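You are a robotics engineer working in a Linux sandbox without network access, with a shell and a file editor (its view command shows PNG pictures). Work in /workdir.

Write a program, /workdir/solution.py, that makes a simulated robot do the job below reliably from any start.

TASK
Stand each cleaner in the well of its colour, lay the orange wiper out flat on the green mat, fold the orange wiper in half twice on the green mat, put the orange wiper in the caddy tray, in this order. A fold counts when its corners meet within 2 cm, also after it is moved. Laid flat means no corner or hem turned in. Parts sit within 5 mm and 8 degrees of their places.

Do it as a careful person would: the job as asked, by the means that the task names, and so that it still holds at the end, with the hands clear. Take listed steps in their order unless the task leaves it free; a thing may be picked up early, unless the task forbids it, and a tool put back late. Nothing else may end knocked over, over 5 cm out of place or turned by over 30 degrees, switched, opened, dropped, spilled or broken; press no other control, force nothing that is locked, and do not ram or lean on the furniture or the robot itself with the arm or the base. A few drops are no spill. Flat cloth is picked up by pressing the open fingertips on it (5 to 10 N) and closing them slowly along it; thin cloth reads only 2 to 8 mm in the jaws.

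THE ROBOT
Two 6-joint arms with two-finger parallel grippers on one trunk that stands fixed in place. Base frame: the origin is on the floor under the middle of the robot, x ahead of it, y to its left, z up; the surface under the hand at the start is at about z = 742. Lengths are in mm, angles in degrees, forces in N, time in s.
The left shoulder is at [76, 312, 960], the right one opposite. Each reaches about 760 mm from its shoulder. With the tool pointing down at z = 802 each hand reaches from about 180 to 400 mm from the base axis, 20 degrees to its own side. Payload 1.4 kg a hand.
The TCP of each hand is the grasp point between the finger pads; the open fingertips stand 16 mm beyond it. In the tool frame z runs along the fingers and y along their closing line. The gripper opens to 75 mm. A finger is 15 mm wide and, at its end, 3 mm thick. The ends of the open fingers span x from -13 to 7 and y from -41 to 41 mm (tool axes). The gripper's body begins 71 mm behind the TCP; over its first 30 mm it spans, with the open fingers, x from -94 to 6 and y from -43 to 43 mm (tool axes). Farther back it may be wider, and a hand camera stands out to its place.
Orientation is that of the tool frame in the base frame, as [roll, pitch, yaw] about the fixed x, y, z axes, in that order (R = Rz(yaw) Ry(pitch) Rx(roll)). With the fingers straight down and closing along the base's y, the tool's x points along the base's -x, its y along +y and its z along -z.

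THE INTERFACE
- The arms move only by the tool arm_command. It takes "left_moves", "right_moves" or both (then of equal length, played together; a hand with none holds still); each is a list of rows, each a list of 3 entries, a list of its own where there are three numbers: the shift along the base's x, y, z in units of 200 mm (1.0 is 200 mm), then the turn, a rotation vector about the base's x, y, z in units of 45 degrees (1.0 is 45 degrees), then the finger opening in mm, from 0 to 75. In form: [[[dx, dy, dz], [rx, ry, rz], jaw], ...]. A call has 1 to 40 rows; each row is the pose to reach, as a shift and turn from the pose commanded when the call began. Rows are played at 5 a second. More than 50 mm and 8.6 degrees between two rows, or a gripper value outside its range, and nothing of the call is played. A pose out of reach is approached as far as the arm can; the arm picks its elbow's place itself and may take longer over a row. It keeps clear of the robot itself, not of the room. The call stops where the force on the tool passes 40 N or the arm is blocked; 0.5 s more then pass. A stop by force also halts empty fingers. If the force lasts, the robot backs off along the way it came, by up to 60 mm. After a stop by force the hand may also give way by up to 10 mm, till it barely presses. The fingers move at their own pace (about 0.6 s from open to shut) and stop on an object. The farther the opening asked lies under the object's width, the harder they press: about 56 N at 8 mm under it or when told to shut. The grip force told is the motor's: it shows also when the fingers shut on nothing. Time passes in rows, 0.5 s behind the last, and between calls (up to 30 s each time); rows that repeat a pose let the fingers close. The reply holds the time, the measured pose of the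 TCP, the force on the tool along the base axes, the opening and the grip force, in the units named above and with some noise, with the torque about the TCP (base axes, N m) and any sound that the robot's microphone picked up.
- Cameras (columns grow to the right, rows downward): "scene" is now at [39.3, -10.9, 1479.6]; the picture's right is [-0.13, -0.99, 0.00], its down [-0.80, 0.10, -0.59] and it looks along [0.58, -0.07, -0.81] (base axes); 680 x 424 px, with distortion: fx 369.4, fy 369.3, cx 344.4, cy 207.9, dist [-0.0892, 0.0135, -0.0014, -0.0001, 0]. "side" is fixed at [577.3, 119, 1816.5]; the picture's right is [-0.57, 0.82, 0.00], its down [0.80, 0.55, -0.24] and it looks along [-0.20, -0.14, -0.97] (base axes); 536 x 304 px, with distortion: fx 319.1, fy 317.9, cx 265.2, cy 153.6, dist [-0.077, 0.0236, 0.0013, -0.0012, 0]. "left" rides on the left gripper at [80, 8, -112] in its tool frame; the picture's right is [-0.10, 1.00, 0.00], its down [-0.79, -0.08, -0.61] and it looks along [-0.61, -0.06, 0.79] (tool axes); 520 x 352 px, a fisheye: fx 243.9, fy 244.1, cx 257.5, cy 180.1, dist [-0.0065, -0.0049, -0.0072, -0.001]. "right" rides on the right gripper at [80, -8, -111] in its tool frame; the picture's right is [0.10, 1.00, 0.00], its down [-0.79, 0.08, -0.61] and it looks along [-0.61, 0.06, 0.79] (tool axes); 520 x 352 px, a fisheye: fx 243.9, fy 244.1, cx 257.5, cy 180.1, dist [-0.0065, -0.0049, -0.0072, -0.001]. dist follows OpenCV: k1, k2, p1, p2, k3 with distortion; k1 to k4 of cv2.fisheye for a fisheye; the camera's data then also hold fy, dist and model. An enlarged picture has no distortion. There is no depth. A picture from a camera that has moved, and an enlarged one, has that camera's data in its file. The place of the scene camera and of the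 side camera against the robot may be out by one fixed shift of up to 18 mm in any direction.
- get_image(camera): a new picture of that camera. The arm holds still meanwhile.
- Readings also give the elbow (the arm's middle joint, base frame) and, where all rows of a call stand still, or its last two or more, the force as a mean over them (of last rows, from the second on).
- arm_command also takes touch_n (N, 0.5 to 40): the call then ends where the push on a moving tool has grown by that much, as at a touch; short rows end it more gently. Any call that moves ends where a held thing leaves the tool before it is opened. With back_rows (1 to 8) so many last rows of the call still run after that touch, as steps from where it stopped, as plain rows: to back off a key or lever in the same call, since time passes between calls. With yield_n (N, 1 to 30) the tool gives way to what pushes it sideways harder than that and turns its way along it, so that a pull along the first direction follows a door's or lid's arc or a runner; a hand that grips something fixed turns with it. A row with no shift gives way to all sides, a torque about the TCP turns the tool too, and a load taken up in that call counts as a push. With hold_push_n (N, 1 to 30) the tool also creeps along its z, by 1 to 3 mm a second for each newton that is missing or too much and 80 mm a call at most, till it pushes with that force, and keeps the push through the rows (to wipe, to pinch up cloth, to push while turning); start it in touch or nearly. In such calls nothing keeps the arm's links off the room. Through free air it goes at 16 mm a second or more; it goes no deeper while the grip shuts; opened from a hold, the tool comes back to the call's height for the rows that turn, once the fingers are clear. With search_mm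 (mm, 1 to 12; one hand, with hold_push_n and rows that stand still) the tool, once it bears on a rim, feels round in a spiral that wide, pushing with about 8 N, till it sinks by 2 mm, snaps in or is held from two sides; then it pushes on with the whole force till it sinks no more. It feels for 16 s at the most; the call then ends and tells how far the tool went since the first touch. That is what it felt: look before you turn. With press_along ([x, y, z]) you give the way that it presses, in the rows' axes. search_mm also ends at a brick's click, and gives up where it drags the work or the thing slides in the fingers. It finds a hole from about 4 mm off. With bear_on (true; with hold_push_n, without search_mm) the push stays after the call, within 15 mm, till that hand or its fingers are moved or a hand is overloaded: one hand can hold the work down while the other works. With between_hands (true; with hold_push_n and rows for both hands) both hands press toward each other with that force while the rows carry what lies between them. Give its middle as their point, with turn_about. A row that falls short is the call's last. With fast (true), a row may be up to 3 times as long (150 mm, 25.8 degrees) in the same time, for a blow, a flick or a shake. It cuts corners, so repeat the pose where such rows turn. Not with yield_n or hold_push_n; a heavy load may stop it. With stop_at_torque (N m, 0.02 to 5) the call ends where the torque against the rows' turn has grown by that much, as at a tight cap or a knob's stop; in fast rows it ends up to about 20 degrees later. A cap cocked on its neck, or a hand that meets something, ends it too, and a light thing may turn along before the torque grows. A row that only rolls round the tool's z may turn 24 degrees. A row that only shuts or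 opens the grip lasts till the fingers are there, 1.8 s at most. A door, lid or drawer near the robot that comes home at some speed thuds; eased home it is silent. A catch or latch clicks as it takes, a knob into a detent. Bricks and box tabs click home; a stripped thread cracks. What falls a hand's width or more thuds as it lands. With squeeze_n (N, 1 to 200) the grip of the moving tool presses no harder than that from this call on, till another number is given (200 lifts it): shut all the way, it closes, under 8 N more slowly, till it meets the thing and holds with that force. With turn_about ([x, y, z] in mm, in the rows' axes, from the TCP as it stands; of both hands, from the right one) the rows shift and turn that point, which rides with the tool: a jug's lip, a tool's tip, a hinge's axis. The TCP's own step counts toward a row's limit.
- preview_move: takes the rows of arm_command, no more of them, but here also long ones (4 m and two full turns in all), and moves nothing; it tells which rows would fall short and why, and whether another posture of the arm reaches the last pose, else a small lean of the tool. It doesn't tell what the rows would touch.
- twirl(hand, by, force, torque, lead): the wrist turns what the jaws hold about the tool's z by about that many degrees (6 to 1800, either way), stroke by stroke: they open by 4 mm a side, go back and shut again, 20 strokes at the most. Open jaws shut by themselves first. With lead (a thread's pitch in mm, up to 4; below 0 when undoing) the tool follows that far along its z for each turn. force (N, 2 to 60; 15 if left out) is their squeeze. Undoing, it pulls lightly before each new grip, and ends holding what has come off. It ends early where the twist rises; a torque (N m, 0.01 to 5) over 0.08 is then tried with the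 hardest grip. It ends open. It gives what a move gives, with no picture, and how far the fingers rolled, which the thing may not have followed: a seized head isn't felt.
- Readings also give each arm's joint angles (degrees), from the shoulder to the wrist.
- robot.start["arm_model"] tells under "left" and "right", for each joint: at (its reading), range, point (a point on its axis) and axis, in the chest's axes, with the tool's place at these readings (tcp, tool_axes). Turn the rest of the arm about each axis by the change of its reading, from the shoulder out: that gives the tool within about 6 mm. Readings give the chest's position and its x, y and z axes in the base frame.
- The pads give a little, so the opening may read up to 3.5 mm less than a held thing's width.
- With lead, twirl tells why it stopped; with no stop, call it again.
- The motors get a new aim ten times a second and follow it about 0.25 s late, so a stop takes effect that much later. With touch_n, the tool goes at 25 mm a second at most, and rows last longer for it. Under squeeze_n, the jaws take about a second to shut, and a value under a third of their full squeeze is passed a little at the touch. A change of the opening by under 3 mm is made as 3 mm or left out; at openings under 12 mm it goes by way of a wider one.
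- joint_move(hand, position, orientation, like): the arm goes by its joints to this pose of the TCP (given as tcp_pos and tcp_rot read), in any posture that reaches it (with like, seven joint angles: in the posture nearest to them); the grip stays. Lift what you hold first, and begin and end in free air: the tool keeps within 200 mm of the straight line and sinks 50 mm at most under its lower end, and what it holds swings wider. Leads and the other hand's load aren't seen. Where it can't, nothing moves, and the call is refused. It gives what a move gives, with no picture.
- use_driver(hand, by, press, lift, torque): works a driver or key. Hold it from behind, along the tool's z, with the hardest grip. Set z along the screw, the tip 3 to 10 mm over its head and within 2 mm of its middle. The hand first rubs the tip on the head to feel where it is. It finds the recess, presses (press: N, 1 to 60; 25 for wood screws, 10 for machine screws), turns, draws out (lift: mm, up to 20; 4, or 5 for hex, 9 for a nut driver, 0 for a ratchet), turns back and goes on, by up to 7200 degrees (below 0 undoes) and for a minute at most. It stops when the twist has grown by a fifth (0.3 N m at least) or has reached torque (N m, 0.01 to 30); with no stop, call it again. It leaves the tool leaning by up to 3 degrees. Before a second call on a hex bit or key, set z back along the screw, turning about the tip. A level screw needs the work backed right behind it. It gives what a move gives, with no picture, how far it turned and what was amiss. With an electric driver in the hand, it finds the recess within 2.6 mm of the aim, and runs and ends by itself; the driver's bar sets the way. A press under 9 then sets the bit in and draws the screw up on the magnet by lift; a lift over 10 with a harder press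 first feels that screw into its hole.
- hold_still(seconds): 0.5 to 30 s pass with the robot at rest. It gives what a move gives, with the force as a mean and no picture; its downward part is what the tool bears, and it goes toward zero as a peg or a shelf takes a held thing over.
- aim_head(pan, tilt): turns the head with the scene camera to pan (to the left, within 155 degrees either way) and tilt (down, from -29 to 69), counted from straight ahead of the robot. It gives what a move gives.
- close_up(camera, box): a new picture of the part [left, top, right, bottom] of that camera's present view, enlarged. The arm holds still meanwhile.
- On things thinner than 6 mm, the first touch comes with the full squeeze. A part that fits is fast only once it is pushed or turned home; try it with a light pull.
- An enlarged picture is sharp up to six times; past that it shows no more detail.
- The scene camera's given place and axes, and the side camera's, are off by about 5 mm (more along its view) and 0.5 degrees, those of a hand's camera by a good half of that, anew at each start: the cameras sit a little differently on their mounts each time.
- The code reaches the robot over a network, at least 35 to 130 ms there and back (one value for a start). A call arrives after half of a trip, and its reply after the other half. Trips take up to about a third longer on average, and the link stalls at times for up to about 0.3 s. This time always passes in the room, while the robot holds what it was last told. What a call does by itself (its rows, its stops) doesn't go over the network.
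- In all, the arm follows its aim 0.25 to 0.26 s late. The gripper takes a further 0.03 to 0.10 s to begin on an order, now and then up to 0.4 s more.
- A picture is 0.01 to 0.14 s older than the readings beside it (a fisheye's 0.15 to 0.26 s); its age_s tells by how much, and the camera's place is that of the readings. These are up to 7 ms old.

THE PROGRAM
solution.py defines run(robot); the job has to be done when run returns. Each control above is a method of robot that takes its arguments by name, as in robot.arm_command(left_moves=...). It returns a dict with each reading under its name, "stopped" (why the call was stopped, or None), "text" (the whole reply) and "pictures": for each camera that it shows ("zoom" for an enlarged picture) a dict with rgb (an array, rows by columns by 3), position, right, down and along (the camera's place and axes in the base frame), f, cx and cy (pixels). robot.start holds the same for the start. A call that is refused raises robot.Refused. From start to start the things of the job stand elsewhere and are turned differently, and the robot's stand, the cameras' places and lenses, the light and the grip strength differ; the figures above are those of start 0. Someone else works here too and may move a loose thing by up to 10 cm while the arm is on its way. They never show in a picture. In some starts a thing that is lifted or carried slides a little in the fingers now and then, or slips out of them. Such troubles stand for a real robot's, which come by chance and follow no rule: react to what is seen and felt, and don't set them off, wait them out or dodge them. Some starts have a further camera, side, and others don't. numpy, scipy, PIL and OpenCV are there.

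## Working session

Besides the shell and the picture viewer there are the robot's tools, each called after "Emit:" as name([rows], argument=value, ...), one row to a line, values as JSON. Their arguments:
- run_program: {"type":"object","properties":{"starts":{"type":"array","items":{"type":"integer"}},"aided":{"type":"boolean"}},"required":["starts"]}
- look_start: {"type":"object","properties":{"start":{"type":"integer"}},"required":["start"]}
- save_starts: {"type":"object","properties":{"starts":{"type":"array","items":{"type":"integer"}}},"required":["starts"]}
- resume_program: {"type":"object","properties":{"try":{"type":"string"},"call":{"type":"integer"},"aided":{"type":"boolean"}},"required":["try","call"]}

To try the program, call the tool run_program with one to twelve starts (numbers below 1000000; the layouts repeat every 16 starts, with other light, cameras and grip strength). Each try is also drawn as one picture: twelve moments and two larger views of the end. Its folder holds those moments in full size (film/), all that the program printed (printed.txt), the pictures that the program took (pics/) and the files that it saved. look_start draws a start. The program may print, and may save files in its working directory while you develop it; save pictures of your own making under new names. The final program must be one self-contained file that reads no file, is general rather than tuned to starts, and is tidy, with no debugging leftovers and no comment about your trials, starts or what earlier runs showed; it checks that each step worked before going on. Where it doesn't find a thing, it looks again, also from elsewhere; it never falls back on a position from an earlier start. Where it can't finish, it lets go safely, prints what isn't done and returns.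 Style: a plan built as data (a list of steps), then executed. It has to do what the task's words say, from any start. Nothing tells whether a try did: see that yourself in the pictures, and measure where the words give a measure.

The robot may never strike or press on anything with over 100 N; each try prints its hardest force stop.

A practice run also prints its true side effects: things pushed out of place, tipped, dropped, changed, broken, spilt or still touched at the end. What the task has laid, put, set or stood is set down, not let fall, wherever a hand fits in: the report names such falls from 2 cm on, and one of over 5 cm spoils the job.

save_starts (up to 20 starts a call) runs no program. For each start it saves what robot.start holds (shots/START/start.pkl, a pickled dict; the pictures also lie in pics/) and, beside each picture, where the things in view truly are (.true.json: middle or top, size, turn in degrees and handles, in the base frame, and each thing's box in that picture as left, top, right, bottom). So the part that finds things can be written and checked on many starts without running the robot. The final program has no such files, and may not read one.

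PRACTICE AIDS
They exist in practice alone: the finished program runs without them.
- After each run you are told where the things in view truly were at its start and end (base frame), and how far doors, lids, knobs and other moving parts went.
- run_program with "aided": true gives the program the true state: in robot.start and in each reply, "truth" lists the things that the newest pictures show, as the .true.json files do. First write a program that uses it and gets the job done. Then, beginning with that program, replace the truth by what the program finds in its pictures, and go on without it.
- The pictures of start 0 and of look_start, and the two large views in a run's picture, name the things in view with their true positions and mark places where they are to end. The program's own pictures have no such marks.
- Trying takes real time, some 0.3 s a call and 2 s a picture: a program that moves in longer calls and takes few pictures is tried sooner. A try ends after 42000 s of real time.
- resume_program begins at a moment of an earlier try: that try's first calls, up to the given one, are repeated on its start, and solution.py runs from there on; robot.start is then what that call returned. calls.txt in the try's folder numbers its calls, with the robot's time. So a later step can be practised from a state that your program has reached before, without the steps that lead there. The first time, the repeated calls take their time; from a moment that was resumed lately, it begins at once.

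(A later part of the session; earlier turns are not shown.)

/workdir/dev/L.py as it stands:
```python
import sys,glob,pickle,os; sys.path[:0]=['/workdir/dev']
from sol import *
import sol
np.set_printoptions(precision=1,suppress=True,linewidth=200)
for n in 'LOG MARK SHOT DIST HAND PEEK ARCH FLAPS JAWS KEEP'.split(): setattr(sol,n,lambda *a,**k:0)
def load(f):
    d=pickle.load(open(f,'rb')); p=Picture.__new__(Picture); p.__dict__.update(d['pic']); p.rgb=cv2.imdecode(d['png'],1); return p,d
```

```bash
cd /workdir/dev && cat seq.py top.py hq.py; python seq.py 071
```

```text
import sys,glob,re
for f in sorted(glob.glob(f'/workdir/runs/{sys.argv[1]}_*/dev.log'),key=lambda f:int(f.split('start')[1].split('/')[0])):
    out=[]
    for l in open(f):
        m=re.search(r'== (\w+) ([\d.]+) C .* d (\[.*\]) top .* open ([\d.]+)',l)
        if m and m[1] in('half','quarter','tray'): d=eval(m[3]); out.append(f"{m[1][0].upper()}{sorted(d)[:2] if m[1]=='half' else max(d)}".replace(' ',''))
        elif m and m[1] not in('look','trouble'): out.append(f"{m[1][0]}{round(100*float(m[4]))}")
        elif 'TROUBLE' in l: out.append('!'+('miss' if 'missed' in l else 'slip' if 'left the tool' in l or 'slipped' in l else l.split('TROUBLE')[1].strip()[:34].replace(' ','_')))
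        elif 'FLAT' in l: out.append('~F' if 'NEARLY' in l else 'F')
        elif 'SEATED' in l: out.append('|')
        elif 'CRASH' in l: out.append('CRASH')
    print(f.split('start')[1].split('/')[0],*out)
"""top.py RUN tagregex minopen maxopen cols px [starts] : rectified top views"""
import re
from L import *
from PIL import Image
def grid(T,cols,out='/workdir/v/m.png'):
    h=max(t.shape[0] for t in T); w=max(t.shape[1] for t in T); T=[np.pad(t,((0,h-t.shape[0]),(0,w-t.shape[1]),(0,0))) for t in T]; T+=[T[0]*0]*(-len(T)%cols)
    Image.fromarray(np.vstack([np.hstack(T[i:i+cols]) for i in range(0,len(T),cols)])).save(out)
def files(run,tag,starts=()):
    return [f for d in sorted(glob.glob(f'/workdir/runs/{run}_*'),key=lambda f:int(f.split('start')[1])) if not starts or d.split('start')[1] in starts for f in sorted(glob.glob(d+'/my/*.pkl')) if re.fullmatch(tag,f.split('/')[-1][4:-4])]
def name(f): return f.split('start')[1].split('/')[0]+'/'+f.split('/')[-1][:-4].lstrip('0')
def topview(f,px,half=185):
    p,d=load(f); e=d['extra']; t=d['truth']['orange wiper']; c=np.array(t['own_corners'])+vec(e['mat']-d['truth']['green mat']['top'][:2],0); mid=(e['border'].max(0)+e['border'].min(0))/2
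    s=np.linspace(half,-half,px); G=mid+np.stack(np.meshgrid(s,s,indexing='ij'),-1); im=sample(p.rgb,p.pixels(at_height(G,745.))); im=np.ascontiguousarray(np.uint8(np.clip(im*235/np.percentile(im[px//3:2*px//3,px//3:2*px//3,0],95),0,255)))
    P=lambda xy:tuple(np.int32((half-(xy-mid))[::-1]/2/half*px))
    for k,q in enumerate(c):
        a=P(p.places(p.pixels(q),745.)); cv2.circle(im,a,2,(0,0,255),-1); cv2.putText(im,f'{k}:{q[2]-743:.0f}',(int(np.clip(a[0]-10+(18 if a[0]<px/2 else -22),0,px-30)),a[1]+(26 if a[1]<px/2 else -18)),0,.36,(0,0,160))
    for q in e.get('spots',[]): cv2.drawMarker(im,P(q),(255,255,255),0,7)
    cv2.putText(im,f"{name(f)} {100*t['lies_open']:.0f}",(2,10),0,.38,(255,255,0)); return im
if __name__=='__main__':
    a=sys.argv; F=[f for f in files(a[1],a[2],a[7:]) if float(a[3])<=load(f)[1]['truth']['orange wiper']['lies_open']<=float(a[4])]
    grid([topview(f,int(a[6])) for f in F],int(a[5])); print(len(F))
"""hq.py tag RUN... : vision vs truth for halves / quarters"""
from top import *
rows=[]; tag=sys.argv[1]; F=[]
for run in sys.argv[2:]:
  for f in files(run,tag):
    p,d=load(f); t=d['truth']['orange wiper']
    if 'border' not in (d['extra'] or {}): continue
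    s=Outline(d['extra']['border']); q=s.quad(85 if tag=='half' else 20); c=np.array(t['own_corners']); D=np.sort(length(c[:,None]-c)[np.triu_indices(4,1)]); D2=np.sort(length((c[:,None]-c)[...,:2])[np.triu_indices(4,1)])
    e=D[1] if tag=='half' else D[-1]
    rows.append((e,f,f"{run} {name(f):14s} {D[:2].round() if tag=='half' else (round(e),round(D2[-1]))} share {s.share:.3f} sides {length(np.roll(q,-1,0)-q).round().astype(int)} cuts {length(s.nearest(q)-q).round().astype(int)} diag {length(q[:2]-q[2:]).round().astype(int)} top {t['top_z']}"))
rows.sort()
for _,_,r in rows: print(r)
grid([topview(f,250,185 if tag=='half' else 125) for _,f,_ in rows],6)
88 d39 l56 l97 s95 l76 !miss !miss d35 l53 l93 s94 l97 F H[2,3] !the_fingers_have_not_lifted_both_l Q132 !time_limit
89 d27 l40 l93 s93 l94 s94 l99 F H[2,7] Q18 T32
90 d41 l70 l91 s91 !miss !miss d41 l58 l80 s80 !miss l96 s94 l98 s98 l85 !time_limit
91 d28 l49 l52 l63 l98 F H[2,3] Q121 !miss d26 l29 l30 l42 l62 l98 !time_limit
92 d30 l35 !miss l36 l61 l84 s85 l93 s93 l95 s97 l98 s98 F H[3,5] !the_fingers_have_not_lifted_both_l !the_fingers_have_not_lifted_both_l !the_fingers_have_not_lifted_both_l !the_fingers_have_not_lifted_both_l Q126 !time_limit
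94 d44 d46 l57 l99 s99 F H[7,17] Q138 !miss d30 l53 l96 s96 l97 s98 F H[15,29] !time_limit
95 d41 l73 l90 s90 l96 s96 l96 s96 l90 s89 l96 s97 l98 s99 !time_limit
96 d32 !a_move_ended_early:_the_left_hand_ l74 l78 l66 l81 s84 l83 s93 l94 s94 l96 s95 l85 !time_limit
97 d32 d42 l81 l96 s97 F H[8,12] Q24 T14
98 d32 l39 l56 l96 s96 F H[5,7] Q112 d28 d42 l40 l53 l65 l63 l75 !time_limit
99 d39 l66 !miss !miss d35 l66 l95 s95 l66 l71 l70 !a_move_ended_early:_stopped_in_row l87 s91 !time_limit
102 d31 l39 l64 l62 l89 s89 l99 s98 F H[4,9] Q221 l73 l77 l79 l96 !time_limit
```

```bash
cd /workdir; for s in 88 89 91 92 94 97 98 102; do echo "=== $s"; awk '/BEGIN.*again|fold the wiper in half again/{f=1} f' runs/071_start$s/dev.log | grep -v "lip \|right read\|left read" | head -24 | cut -c1-230; done; ls runs/071_start91/my | head -80
```

```text
=== 88
=== 89
=== 91
=== 92
=== 94
=== 97
=== 98
=== 102
001_look.jpg
001_look.pkl
002_drag.jpg
002_drag.pkl
003_look.jpg
003_look.pkl
004_lay.jpg
004_lay.pkl
005_look.jpg
005_look.pkl
006_lay.jpg
006_lay.pkl
007_look.jpg
007_look.pkl
008_lay.jpg
008_lay.pkl
009_look.jpg
009_look.pkl
010_lay.jpg
010_lay.pkl
011_look.jpg
011_look.pkl
012_over.jpg
012_over.pkl
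013_over.jpg
013_over.pkl
014_half.jpg
014_half.pkl
015_half_zoom0.jpg
015_half_zoom0.pkl
016_half_zoom3.jpg
016_half_zoom3.pkl
017_look.jpg
017_look.pkl
018_tunnel.jpg
018_tunnel.pkl
019_in.jpg
019_in.pkl
020_shut.jpg
020_shut.pkl
021_lifted.jpg
021_lifted.pkl
022_held.jpg
022_held.pkl
023_held.jpg
023_held.pkl
024_quarter.jpg
024_quarter.pkl
025_quarter_zoom3.jpg
025_quarter_zoom3.pkl
026_look.jpg
026_look.pkl
027_look.jpg
027_look.pkl
028_look.jpg
028_look.pkl
029_trouble.jpg
029_trouble.pkl
030_trouble.jpg
030_trouble.pkl
031_look.jpg
031_look.pkl
032_drag.jpg
032_drag.pkl
033_look.jpg
033_look.pkl
034_lay.jpg
034_lay.pkl
035_look.jpg
035_look.pkl
036_lay.jpg
036_lay.pkl
037_look.jpg
037_look.pkl
038_lay.jpg
038_lay.pkl
039_look.jpg
039_look.pkl
040_lay.jpg
040_lay.pkl
```

```bash
cd /workdir && cat dev/devtools.py dev/setup.py dev/expU.py dev/expW.py dev/last.sh mont.py
```

```text
# ================================================================ DEV ONLY
import pickle as _pickle, time as _time, os as _os
from PIL import Image as _Image
np.set_printoptions(precision=1, suppress=True, linewidth=200)
_DEV = dict(n=0, rig=None, t0=_time.time(), pics=0)
def LOG(*a):
    rig = _DEV['rig']
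    with open('dev.log', 'a') as f:
        print(f"[{_DEV['n']} t{rig.state['t']:.0f}]" if rig else '', *[round(float(x), 1) if isinstance(x, (float, np.floating)) else x for x in a], file=f)
def TRUTH(name):
    return _DEV.setdefault('truth', {}).get(name)
def CLOTH(tag=''):
    t = TRUTH('orange wiper')
    if t: LOG(tag, 'CLOTH', np.array(t['own_corners']).astype(int).tolist(), 'top', t['top_z'], 'open', str(t['lies_open']))
    return t
def HAND(h, tag=''):
    rig = _DEV['rig']; s = rig.state
    LOG(tag, h, 'tip', rig.tip(h), 'az', heading(-leftward(rig.pose(h).rot[:2, 1])), 'lean', np.degrees(np.arcsin(-rig.pose(h).rot[2, 0])), 'F', s[h + '_ft_force'], 'w', s[h + '_width'], s[h + '_gripper_force'])
def SHOT(pic, tag, marks=(), lines=(), extra=None):
    _os.makedirs('my', exist_ok=True); _DEV['pics'] += 1
    name = f"my/{_DEV['pics']:03d}_{tag}"
    im = np.ascontiguousarray(pic.rgb.copy())
    for l in lines:
        cv2.polylines(im, [np.int32(pic.pixels(l).round())], False, (0, 255, 255), 1)
    for m in marks:
        cv2.drawMarker(im, tuple(int(v) for v in pic.pixels(np.asarray(m, float)).round()), (0, 0, 255), cv2.MARKER_CROSS, 9, 1)
    _Image.fromarray(im).save(name + '.jpg', quality=88)
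    rig = _DEV['rig']
    _pickle.dump(dict(pic={k: v for k, v in pic.__dict__.items() if k != 'rgb'}, png=cv2.imencode('.png', pic.rgb)[1], truth=dict(_DEV.get('truth', {})), n=_DEV['n'],
                      poses={h: tuple(rig.pose(h)) for h in HANDS}, widths={h: rig.width(h) for h in HANDS}, extra=_plain(extra)), open(name + '.pkl', 'wb'))
def TAG(t): _DEV['tag'] = t
def TC(bench): return np.array(TRUTH('orange wiper')['own_corners']) + vec(bench.mat - TRUTH('green mat')['top'][:2], 0)
def DIST(tag, bench):
    t = TRUTH('orange wiper')
    if not t: return
    c = TC(bench); LOG(tag, 'C', c.round().astype(int).tolist(), 'd', [int(length(c[i] - c[j])) for i, j in ((0, 1), (1, 2), (2, 3), (3, 0), (0, 2), (1, 3))], 'top', t['top_z'], 'open', str(t['lies_open']))
def SEEN(w, picture, shape):
    tag = _DEV.pop('tag', 'look')
    SHOT(picture, tag, marks=TC(w.bench) if TRUTH('orange wiper') else [], extra=dict(border=shape.points, mat=w.bench.mat, yaw=w.bench.mat_yaw))
    DIST(f'== {tag} {shape.share:.3f}', w.bench)
def PEEK(w, tag, hand): SHOT(w.rig.look(hand), tag); DIST(tag, w.bench); HAND(hand)
def ARCH(w, tag, a, u):
    SHOT(w.rig.look('right'), tag, extra=dict(a=a, u=u)); HAND('right', tag)
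    if TRUTH('orange wiper'): LOG('   rel', ((TC(w.bench) - w.rig.tip('right')) @ np.array([vec(u, 0), vec(leftward(u), 0), UP]).T).round().astype(int).tolist(), 'top', _DEV['top'])
def FLAPS(w, a, u):
    if TRUTH('orange wiper'): _DEV['top'] = (TC(w.bench)[:, :2] - a) @ leftward(u) > 0; LOG('flaps', (TC(w.bench)[:, :2] - a) @ leftward(u))
def EDGE(): return 3 + 3 * (START % 2)
def LIMIT(w):
    if w.rig.state['t'] > _DEV.get('limit', 1e9): raise RuntimeError('time limit')
def _plain(x):
    if isinstance(x, dict): return {k: _plain(v) for k, v in x.items()}
    if isinstance(x, (list, tuple)): return [_plain(v) for v in x]
    if isinstance(x, Picture): return _plain(x.__dict__)
    return x
def KEEP(name, data): _pickle.dump(_plain(data), open(name + '.pkl', 'wb'))
START = int(_os.getcwd().split('start')[-1].split('_')[0]) if 'start' in _os.getcwd() else 0
_call = Rig.call
def _devcall(self, control, **k):
    _DEV['rig'] = self
    for t in self.state.get('truth', []): _DEV.setdefault('truth', {})[t['name']] = t
    r = _call(self, control, **k); _DEV['n'] += 1
    for t in r.get('truth', []): _DEV.setdefault('truth', {})[t['name']] = t
    if r.get('stopped'): LOG('  stop:', r['stopped'][:150])
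    known = ('t:', 'left_', 'right_', 'left joints allow', 'right joints allow', 'chest', 'head pan', 'taken', 'stopped', 'stops so far')
    odd = [l for l in r['text'].split('\n') if l and not l.startswith(known) and 'it has an f' not in l]
    if odd: LOG('  text:', ' | '.join(odd)[:300])
    return r
Rig.call = _devcall
def MARK(spots):
    import glob
    f = sorted(glob.glob('my/*.pkl'))[-1]; d = _pickle.load(open(f, 'rb')); d['extra']['spots'] = [np.array(s) for s in spots]; _pickle.dump(d, open(f, 'wb'))
def ERR(bench, cleaner, rod):
    t = TRUTH(cleaner.name); m = TRUTH('green mat')
    if not (t and m and rod): return ''
    return f"err {rod.top + rod.axis * cleaner.height / 2 - t['centre'] - vec(bench.mat - m['top'][:2], 0)} tilt {t['tilt']}"
def DEPTH(): return 44
def JAWS(w, tag):
    DIST(tag, w.bench); LOG('   tips', [w.rig.tip(h) for h in HANDS], [w.rig.width(h) for h in HANDS])
    if _DEV.get('jaws'): SHOT(w.rig.look_at('right', w.rig.tip('right') + 80 * np.vstack([np.eye(3), -np.eye(3)])), 'j' + tag)
def ALONG(shape=None):
    if shape: _DEV['along'] = 48 if START % 2 and shape.share > .8 else 32
    return _DEV['along']
_play = Rig.play
def _devplay(self, tracks, jaws=None, **options):
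    bench = _DEV.get('bench')
    if bench:
        for h, track in tracks.items():
            c = min((self.arms[h].clearance(q, gripper_points(self.jaw[h]), [t]), k, tip_of(q).round().tolist()) for q in map(self.arms[h].true, track[::-2]) for k, t in bench.things.items() if 'shoulder' not in k)
            if c[0] < 14: LOG('  near', h, *c)
    return _play(self, tracks, jaws, **options)
Rig.play = _devplay
def CORNERS(w, place, u):
    if TRUTH('orange wiper'): return ((TC(w.bench) - at_height(place, MAT_Z)) @ np.array([vec(u, 0), vec(leftward(u), 0), UP]).T).round().astype(int).tolist()
def JAWS(w, tag):
    if _DEV.get('jaws'): SHOT(w.rig.look('right'), 'j' + tag); DIST(tag, w.bench); LOG('   tips', [w.rig.tip(h) for h in HANDS], [w.rig.width(h) for h in HANDS])
def SPLAY(): return 8 * (START % 2)
def CURTAIN(w, tag):
    if w.shares[-1] < .5: return
    t = np.array([w.rig.tip(h) for h in HANDS]); m = t.mean(0)
    SHOT(w.rig.look_at('scene', [m + [dx, dy, 0] for dx in (-60, 60) for dy in (-170, 170)] + [at_height(m + [-90 if tag == 'near' else -300, 0, 0], 742)]), 'c' + tag); DIST(tag, w.bench)
    LOG('   dirs', [np.degrees(np.arcsin(w.rig.pose(h).rot[:2, 2])).round() for h in HANDS], [round(azimuth_of(w.rig.pose(h))) for h in HANDS], t.round().tolist())
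def BEGIN(step):
    n = step.action.__name__
    if _DEV['rig'] and _DEV['rig'].state['t'] > _DEV.get('limit', 1e9) and n == 'spread': raise Trouble('time limit')
    if n == 'fold_once': LOG('FLAT')
    _DEV['after'] = dict(fold_once='half', fold_again='quarter').get(n)
def SEEN(w, picture, shape):
    tag = _DEV.pop('tag', 'look')
    if _DEV.get('after'): TAG(_DEV.pop('after'))
    SHOT(picture, tag, marks=TC(w.bench) if TRUTH('orange wiper') else [], extra=dict(border=shape.points, mat=w.bench.mat, yaw=w.bench.mat_yaw))
    DIST(f'== {tag} {shape.share:.3f}', w.bench)
    if tag in ('half', 'quarter'):
        q = shape.quad(0)
        for k in ((0, 3) if tag == 'half' else (3,)): SHOT(w.rig.look_at('scene', at_height(q[k] + 45 * toward(np.arange(4) * 90), 745)), tag + f'_zoom{k}', extra=dict(q=q, mat=w.bench.mat))
CFG = dict(depth=22, opening=36, roll=6)
def VIEW(w, tag, place=None): SHOT(w.rig.look_at('scene', at_height((vec(350, w.bench.mat[1]) if place is None else place + [-20, -50]) + (200 if place is None else 150) * toward(np.arange(4) * 90), 760)), tag, marks=TC(w.bench)); DIST(tag, w.bench)

def furnish(bench):
    for name, (ahead, left, half, top) in bench.NEIGHBOURS.items(): bench.things[name] = Block(bench.on_mat(ahead, left), 0, half, TABLE_Z, top)
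    for c in CLEANERS: bench.things['seat ' + c.name] = Post(bench.on_mat(64, 327 + c.seat), c.radius, 744 + c.height)
    bench.things.pop('caddy', None); bench.tray = bench.on_mat(-66, 325), 0
    for name, (ahead, left, half, top) in Caddy.PARTS.items(): bench.things[name] = Block(bench.on_mat(64 + ahead, 327 + left), 0, half, TABLE_Z, top)

def setup(robot):
    rig = Rig(robot); bench = Bench(rig); w = Wiper(bench)
    if 'green mat' not in _DEV.get('truth', {}):
        for t in robot.start.get('truth', []): _DEV.setdefault('truth', {})[t['name']] = t
    bench.park(*HANDS); bench.find_mat(); LOG('mat', bench.mat, bench.mat_yaw, rig.scene_error.pos, TRUTH('green mat')['top'])
    d = bench.mat - TRUTH('green mat')['top'][:2]
    furnish(bench)
    for n in ('contact cleaner can', 'alcohol bottle', 'swab tube', 'grease pen'):
        t = TRUTH(n)
        if t: bench.things[n] = Post(vec(t['centre'][:2]) + d, t['size'][0] / 2, t['foot_top_z'][1])
    for h in HANDS: bench.true_arm(h)
    save(rig, bench)
    return rig, bench, w

def save(rig, bench):
    _pickle.dump(dict(errors={h: rig.arms[h].errors for h in HANDS}, scene=tuple(rig.scene_error), mat=bench.mat, yaw=bench.mat_yaw, things={k: (type(v).__name__, tuple(v)) for k, v in bench.things.items()}, truth=_DEV['truth']), open('state.pkl', 'wb'))

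def restore(robot, folder):
    for cam in ('scene', 'left', 'right'):
        r = robot.get_image(camera=cam); robot.start.setdefault('pictures', {})[cam] = r['pictures'][cam]
        robot.start.update({k: v for k, v in r.items() if k != 'pictures'})
    rig = Rig(robot); bench = Bench(rig); w = Wiper(bench); s = _pickle.load(open(folder + '/state.pkl', 'rb'))
    for h in HANDS: rig.arms[h].errors = s['errors'][h]
    rig.scene_error = Pose(*s['scene']); bench.mat, bench.mat_yaw = s['mat'], s['yaw']; _DEV['truth'] = s['truth']; _DEV['rig'] = rig
    bench.things = {k: globals()[n](*v) for k, (n, v) in s['things'].items()}; furnish(bench)
    return rig, bench, w

def run(robot):
    try: run2(robot)
    except Trouble as e:
        LOG('TROUBLE', e)
        for h in HANDS: HAND(h, 'end')
    except Exception:
        import traceback; LOG('CRASH', traceback.format_exc()); print('CRASH')

def run2(robot):
    rig, bench, _ = setup(robot); _DEV['limit'] = rig.state['t'] + 560
    steps = plan(rig)[4:]; steps[0].action.__self__.bench = bench
    LOG('LEFT', [s.name for s in execute(steps)])

def run2(robot):
    rig, bench, _ = restore(robot, f'/workdir/runs/059_start{START}'); w = Folder(bench)
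    w.fold_once(); TAG('half'); w.is_half()
    w.fold_again(); TAG('quarter'); w.is_quarter()
    w.stow(); w.is_stowed()
#!/bin/bash
cd /workdir; R=$(ls -d runs/* | tail -1); echo $R; cut -c1-190 $R/dev.log | grep -v "flaps\|== look"; rm -f v/m.png; python mont.py v/m.png ${1:-4} ${2:-0.6} $(ls $R/my/*.jpg | grep -v "${3:-look}")
import sys
from PIL import Image, ImageDraw
def mont(files,out,cols=2,scale=1.0):
    ims=[Image.open(f).convert('RGB') for f in files]
    ims=[i.resize((int(i.width*scale),int(i.height*scale)),Image.LANCZOS) if scale!=1 else i for i in ims]
    w=max(i.width for i in ims);h=max(i.height for i in ims)
    rows=(len(ims)+cols-1)//cols
    M=Image.new('RGB',(w*cols,h*rows))
    for k,i in enumerate(ims):
        M.paste(i,((k%cols)*w,(k//cols)*h))
        d=ImageDraw.Draw(M); n=files[k].split('/'); lab=(n[1][:18]+' ' if len(n)>2 else '')+n[-1]
        d.rectangle([(k%cols)*w,(k//cols)*h,(k%cols)*w+6*len(lab)+4,(k//cols)*h+12],fill=(0,0,0))
        d.text(((k%cols)*w+2,(k//cols)*h),lab,fill=(255,255,0))
    M.save(out)
if __name__=='__main__':
    mont(sys.argv[4:],sys.argv[1],int(sys.argv[2]),float(sys.argv[3]))
```

```bash
cd /workdir && for s in 88 89 91 92 94 97 98 102; do echo "=== $s"; awk '/== half/{f=1} /== quarter/{if(f){print; exit}} f' runs/071_start$s/dev.log | grep -E "== half|tunnel|shut C|grip|lifted|held|quarter|right tip" | head -14 | cut -c1-170; done
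```

```text
=== 88
[272 t569] == half 0.476 C [[287, 45, 745], [287, 43, 743], [264, -252, 743], [265, -250, 745]] d [2, 295, 3, 295, 297, 293] top 768.0 open 0.48
[287 t586] tunnel [-22.1   5.9   8.1] 8.2 9.3
[287 t586] tunnel C [[287, 45, 745], [287, 43, 743], [264, -252, 743], [266, -249, 745]] d [2, 295, 4, 294, 297, 292] top 770.0 open 0.47
[293 t593]  right tip [ 278.6 -246.1  755.9] az -2.8 lean -0.2 F [1.8, -6.1, 6.7] w 26.9 0.1
[295 t596] shut C [[287, 44, 745], [287, 43, 743], [263, -245, 743], [265, -240, 753]] d [2, 288, 11, 284, 290, 284] top 771.0 open 0.47
[295 t596]  right tip [ 281.2 -242.7  752.4] az -1.6 lean 0.6 F [-1.0, 1.7, 1.8] w 1.8 56.1
[295 t596] grip 27.5 -8.0 goal [280.8  45.9] corner [ 254.6 -252.3]
[297 t598] lifted C [[287, 44, 745], [287, 43, 743], [264, -245, 743], [270, -200, 822]] d [2, 288, 91, 256, 289, 256] top 830.0 open 0.46
[301 t603] TROUBLE the fingers have not lifted both layers
[301 t603] trouble right tip [ 275.5 -281.6  765. ] az -11.1 lean -6.5 F [0.9, -0.9, 0.0] w 27.6 0.0
[306 t608] quarter? [137.3 290.8 152.2 299.4] [11.6  3.9  3.4  4.9]
[321 t626] tunnel [31.9 20.1  9.4] 9.4 16.4
[321 t626] tunnel C [[285, 43, 744], [287, 43, 743], [264, -248, 743], [263, -248, 745]] d [2, 291, 2, 291, 291, 291] top 774.0 open 0.47
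[326 t632]  right tip [ 336.6 -237.2  757.2] az -3.7 lean -0.5 F [0.5, -5.7, 3.2] w 27.6 0.2
=== 89
[163 t335] == half 0.500 C [[265, -46, 745], [277, -340, 749], [277, -344, 743], [265, -47, 743]] d [294, 7, 297, 2, 298, 293] top 755.0 open 0.51
[178 t353] tunnel [-20.4   9.9   7. ] 7.1 8.9
[178 t353] tunnel C [[265, -46, 745], [278, -340, 749], [277, -345, 743], [265, -47, 743]] d [294, 7, 298, 2, 299, 293] top 762.0 open 0.5
[184 t360]  right tip [ 310.4 -329.6  755.7] az 2.4 lean -0.3 F [1.4, -6.5, 4.7] w 27.0 0.1
[186 t363] shut C [[265, -46, 745], [282, -328, 753], [286, -343, 743], [265, -47, 743]] d [282, 18, 296, 2, 297, 281] top 765.0 open 0.49
[186 t363]  right tip [ 313.3 -323.7  752.9] az 2.5 lean 0.2 F [-0.5, 1.9, 2.4] w 2.5 14.9
[186 t363] grip 41.0 -2.6 goal [260.1 -47.1] corner [ 273.7 -343.6]
[188 t365] lifted C [[265, -46, 745], [276, -293, 811], [288, -322, 803], [265, -47, 743]] d [255, 32, 282, 2, 282, 255] top 825.0 open 0.44
[193 t371] held C [[265, -46, 745], [243, -79, 760], [249, -81, 774], [265, -47, 743]] d [42, 15, 48, 2, 48, 42] top 788.0 open 0.27
[193 t371]  right tip [284.5 -76.  771.8] az 2.6 lean -2.9 F [-2.6, -2.8, 0.9] w 2.5 15.2
[195 t372] held C [[265, -46, 745], [257, -58, 757], [263, -64, 774], [265, -47, 743]] d [18, 19, 35, 2, 34, 19] top 784.0 open 0.26
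[195 t372]  right tip [297.8 -60.  769.3] az 2.5 lean -1.9 F [-1.9, -3.3, 0.3] w 2.5 14.9
[200 t380] == quarter 0.255 C [[264, -46, 748], [257, -55, 748], [260, -54, 759], [265, -47, 743]] d [11, 11, 18, 5, 14, 12] top 762.0 open 0.26
=== 91
[136 t292] == half 0.490 C [[260, 92, 743], [259, 92, 745], [257, -201, 745], [256, -204, 743]] d [2, 293, 3, 296, 293, 296] top 751.0 open 0.5
[151 t309] tunnel [33.4 19.7  9. ] 9.1 15.8
[151 t309] tunnel C [[260, 92, 743], [259, 92, 745], [257, -201, 745], [256, -204, 743]] d [2, 293, 3, 296, 293, 296] top 767.0 open 0.49
[157 t316]  right tip [ 342.6 -183.   757.2] az -2.7 lean -1.2 F [-0.2, -5.3, 6.6] w 27.1 0.0
[159 t319] shut C [[260, 92, 743], [259, 91, 746], [259, -201, 743], [263, -204, 743]] d [3, 292, 5, 296, 293, 295] top 768.0 open 0.49
[159 t319]  right tip [ 342.2 -179.3  752.6] az 1.0 lean 0.9 F [-1.7, 1.6, 2.1] w 3.0 50.0
[159 t319] grip 95.7 5.9 goal [254.2  92.2] corner [ 249.2 -203.6]
[161 t321] lifted C [[260, 92, 743], [259, 92, 746], [305, -173, 767], [319, -175, 762]] d [3, 269, 15, 274, 269, 274] top 840.0 open 0.43
[166 t327] held C [[260, 92, 743], [260, 92, 747], [242, 77, 774], [330, 12, 748]] d [4, 35, 112, 106, 38, 106] top 795.0 open 0.26
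[166 t327]  right tip [331.2  61.3 771.2] az -2.1 lean -0.2 F [-3.0, -4.8, 0.4] w 3.0 50.0
[168 t328] held C [[260, 92, 743], [260, 92, 747], [257, 97, 774], [337, 24, 747]] d [4, 27, 111, 102, 31, 102] top 791.0 open 0.24
[168 t328]  right tip [345.1  71.8 766.4] az -2.3 lean -0.8 F [-1.9, -2.8, -0.5] w 3.0 49.4
[173 t337] == quarter 0.259 C [[260, 92, 743], [259, 92, 745], [258, 114, 748], [338, 23, 747]] d [2, 22, 121, 104, 22, 104] top 768.0 open 0.28
=== 92
[296 t595] == half 0.484 C [[269, 91, 743], [268, -201, 750], [266, -204, 754], [266, 91, 745]] d [292, 5, 295, 3, 295, 292] top 765.0 open 0.48
[312 t614] tunnel [-29.1   7.8  13.1] 9.8 16.5
[312 t614] tunnel C [[269, 91, 743], [268, -201, 749], [263, -202, 753], [266, 90, 745]] d [292, 6, 292, 3, 293, 291] top 770.0 open 0.48
[318 t620]  right tip [ 281.1 -199.1  755.8] az 2.9 lean 0.6 F [1.2, -5.6, 3.2] w 26.6 0.0
[320 t624] shut C [[269, 91, 743], [268, -198, 750], [265, -203, 760], [265, 89, 745]] d [289, 11, 292, 4, 294, 287] top 770.0 open 0.48
[320 t624]  right tip [ 279.8 -193.4  751.9] az 2.8 lean 0.1 F [-0.9, 1.3, 1.4] w 1.9 37.0
[320 t624] grip 25.8 -3.7 goal [260.8  92.3] corner [ 257.9 -209.3]
[322 t626] lifted C [[269, 91, 743], [266, -199, 748], [268, -160, 828], [265, 89, 745]] d [290, 89, 262, 4, 265, 288] top 829.0 open 0.47
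[326 t631] TROUBLE the fingers have not lifted both layers
[326 t631] trouble right tip [ 280.6 -231.   764.5] az 2.4 lean -4.8 F [-1.6, 0.5, 2.0] w 27.9 0.1
[331 t636] quarter? [138.8 292.7 151.1 297.9] [ 5.8 10.1  3.3  7.7]
[347 t656] tunnel [-20.9  13.4   6.1] 6.0 16.4
[347 t656] tunnel C [[269, 91, 743], [266, -199, 748], [264, -206, 755], [264, 86, 745]] d [290, 10, 292, 7, 297, 285] top 770.0 open 0.47
[352 t661]  right tip [ 289.9 -194.   755.5] az -2.8 lean -0.7 F [0.7, -6.0, 3.8] w 27.8 0.1
=== 94
[121 t254] == half 0.492 C [[279, 40, 743], [280, 28, 756], [272, -260, 749], [270, -257, 743]] d [17, 288, 7, 297, 300, 285] top 756.0 open 0.5
[136 t272] tunnel [45.  20.8  8.7] 8.6 8.6
[136 t272] tunnel C [[279, 40, 743], [280, 28, 756], [270, -260, 748], [270, -258, 743]] d [17, 288, 5, 298, 300, 286] top 767.0 open 0.49
[142 t279]  right tip [ 367.  -237.2  756.8] az -0.0 lean -0.4 F [3.2, -8.7, 6.0] w 27.0 0.1
[144 t282] shut C [[279, 40, 743], [280, 28, 756], [273, -259, 747], [274, -258, 743]] d [17, 287, 4, 298, 299, 286] top 770.0 open 0.49
[144 t282]  right tip [ 366.2 -231.9  753.4] az 1.5 lean 0.2 F [-1.5, 2.3, 1.5] w 2.9 50.1
[144 t282] grip 107.0 7.5 goal [272.3  37.4] corner [ 262.7 -262.1]
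[146 t284] lifted C [[279, 39, 743], [280, 28, 756], [327, -235, 771], [339, -231, 751]] d [17, 267, 23, 276, 279, 265] top 839.0 open 0.42
[151 t290] held C [[279, 40, 743], [281, 29, 756], [271, 35, 780], [366, -56, 749]] d [17, 26, 135, 129, 38, 120] top 798.0 open 0.25
[151 t290]  right tip [360.4   2.5 772.5] az -3.8 lean -0.9 F [-4.3, -3.3, 0.3] w 2.9 50.1
[153 t291] held C [[279, 40, 743], [281, 30, 756], [286, 52, 782], [371, -46, 751]] d [16, 34, 133, 126, 41, 117] top 794.0 open 0.24
[153 t291]  right tip [374.3  13.5 768.2] az -4.4 lean -1.8 F [-3.3, -3.3, 0.4] w 2.9 50.2
[158 t299] == quarter 0.264 C [[279, 39, 743], [280, 35, 747], [284, 64, 743], [373, -42, 751]] d [5, 29, 138, 124, 25, 120] top 764.0 open 0.28
=== 97
[139 t302] == half 0.499 C [[288, -83, 751], [296, -89, 743], [285, -383, 743], [282, -375, 744]] d [12, 294, 8, 292, 300, 286] top 758.0 open 0.51
[155 t320] tunnel [-16.8  13.8   8.7] 9.3 14.2
[155 t320] tunnel C [[290, -83, 751], [296, -89, 743], [285, -383, 743], [281, -374, 744]] d [11, 294, 9, 291, 300, 285] top 759.0 open 0.5
[161 t326]  right tip [ 326.8 -366.   755.1] az 1.6 lean -0.7 F [0.8, -6.7, 2.6] w 27.4 0.1
[163 t329] shut C [[290, -83, 751], [296, -89, 743], [287, -382, 743], [281, -376, 743]] d [11, 293, 8, 293, 299, 287] top 760.0 open 0.5
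[163 t329]  right tip [ 331.  -361.7  747.8] az 3.6 lean 0.9 F [-1.9, 2.8, 2.4] w 2.7 54.7
[163 t329] grip 54.4 2.1 goal [282.1 -81.2] corner [ 277.3 -385.2]
[165 t331] lifted C [[290, -83, 751], [296, -89, 743], [309, -362, 802], [302, -356, 799]] d [11, 279, 9, 277, 284, 272] top 832.0 open 0.44
[170 t338] held C [[290, -83, 751], [295, -89, 743], [268, -107, 782], [262, -107, 780]] d [11, 50, 6, 46, 44, 52] top 800.0 open 0.27
[170 t338]  right tip [ 317.1 -110.3  772.9] az -1.9 lean -0.2 F [1.1, 0.6, 0.6] w 2.6 53.1
[172 t339] held C [[290, -83, 751], [295, -89, 743], [286, -88, 777], [279, -84, 773]] d [11, 35, 9, 24, 26, 34] top 798.0 open 0.25
[172 t339]  right tip [ 332.5 -101.1  768.1] az -2.1 lean -0.3 F [-1.0, 0.2, 1.3] w 2.6 54.1
[177 t346] == quarter 0.260 C [[289, -82, 745], [295, -89, 743], [282, -77, 755], [277, -75, 751]] d [9, 21, 6, 15, 13, 24] top 758.0 open 0.27
=== 98
[133 t254] == half 0.504 C [[278, -81, 744], [273, -87, 745], [276, -380, 748], [276, -378, 743]] d [7, 293, 5, 297, 299, 291] top 756.0 open 0.51
[148 t271] tunnel [-19.2  25.6   1.6] 1.5 6.2
[148 t271] tunnel C [[278, -81, 744], [273, -87, 745], [276, -380, 748], [276, -378, 743]] d [7, 293, 5, 297, 299, 291] top 756.0 open 0.51
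[160 t286] tunnel [-19.2  25.6   1.6] 1.5 2.7
[160 t286] tunnel C [[278, -81, 744], [273, -87, 745], [276, -380, 748], [276, -378, 743]] d [7, 293, 5, 297, 299, 291] top 756.0 open 0.51
[172 t301] tunnel [15.9 28.3  9. ] 9.1 13.5
[172 t301] tunnel C [[278, -81, 744], [273, -87, 745], [274, -379, 747], [276, -378, 743]] d [7, 292, 4, 297, 298, 291] top 763.0 open 0.51
[178 t308]  right tip [ 344.7 -353.1  754.7] az 1.2 lean -0.8 F [1.1, -6.8, 5.4] w 26.9 0.0
[180 t310] shut C [[278, -81, 744], [273, -87, 745], [282, -379, 744], [283, -377, 743]] d [7, 292, 2, 296, 298, 290] top 761.0 open 0.5
[180 t310]  right tip [ 348.5 -350.   747.5] az 3.9 lean 1.0 F [-2.3, 2.2, 1.9] w 9.0 53.9
[180 t310] grip 77.2 13.9 goal [266.2 -82.5] corner [ 272.5 -386.3]
[182 t312] lifted C [[278, -81, 744], [273, -87, 745], [305, -360, 792], [329, -349, 774]] d [7, 278, 31, 274, 284, 269] top 834.0 open 0.44
[187 t318] held C [[278, -81, 744], [273, -87, 744], [262, -141, 766], [319, -178, 750]] d [7, 59, 69, 105, 65, 102] top 798.0 open 0.26
[187 t318]  right tip [ 324.9 -111.7  771.6] az -1.8 lean 0.1 F [-1.8, -2.6, 1.1] w 2.5 24.1
=== 102
[190 t410] == half 0.508 C [[260, -1, 743], [257, -3, 746], [253, -300, 752], [256, -298, 743]] d [4, 297, 9, 297, 299, 295] top 762.0 open 0.49
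[205 t428] tunnel [-18.5  19.7   4.8] 4.6 6.8
[205 t428] tunnel C [[260, -1, 743], [257, -3, 746], [253, -300, 752], [256, -298, 743]] d [4, 297, 9, 297, 299, 295] top 762.0 open 0.49
[211 t435]  right tip [ 292.5 -279.2  756.4] az -0.1 lean -0.6 F [0.4, -4.5, 4.9] w 27.1 0.1
[213 t438] shut C [[260, -1, 743], [256, -7, 746], [262, -302, 747], [264, -286, 743]] d [7, 295, 16, 285, 301, 279] top 765.0 open 0.49
[213 t438]  right tip [ 295.4 -276.8  751.1] az 1.5 lean 0.7 F [0.7, 0.5, 0.3] w 8.5 29.5
[213 t438] grip 47.0 7.3 goal [251.1  -2.2] corner [ 249.1 -303. ]
[215 t440] lifted C [[260, -1, 743], [256, -7, 746], [259, -268, 830], [265, -288, 743]] d [7, 274, 89, 287, 280, 281] top 834.0 open 0.47
[220 t447] held C [[260, -1, 743], [256, -6, 746], [243, -37, 792], [226, -226, 756]] d [7, 56, 193, 227, 63, 222] top 792.0 open 0.34
[220 t447]  right tip [278.1 -33.3 772.5] az -1.7 lean -0.1 F [-1.8, -2.0, 0.8] w 8.3 28.0
[222 t448] held C [[260, -1, 743], [264, 1, 750], [259, -20, 786], [221, -209, 750]] d [8, 41, 196, 211, 47, 214] top 786.0 open 0.34
[222 t448]  right tip [295.1 -17.4 767.1] az -2.2 lean -0.2 F [-2.5, -2.9, 0.1] w 8.3 27.3
[227 t461] == quarter 0.338 C [[260, -1, 743], [263, 2, 748], [264, 6, 761], [222, -211, 750]] d [6, 13, 221, 213, 19, 216] top 777.0 open 0.34
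```

```bash
cd /workdir && F=""; for s in 88 89 91 92 94 97 98 102; do for t in tunnel in shut lifted; do F="$F $(ls runs/071_start$s/my/*_$t.jpg | head -1)"; done; done; python mont.py v/m.png 4 0.62 $F; python -c "
from PIL import Image; print(Image.open('/workdir/v/m.png').size)"
```

```text
(1684, 2576)
```

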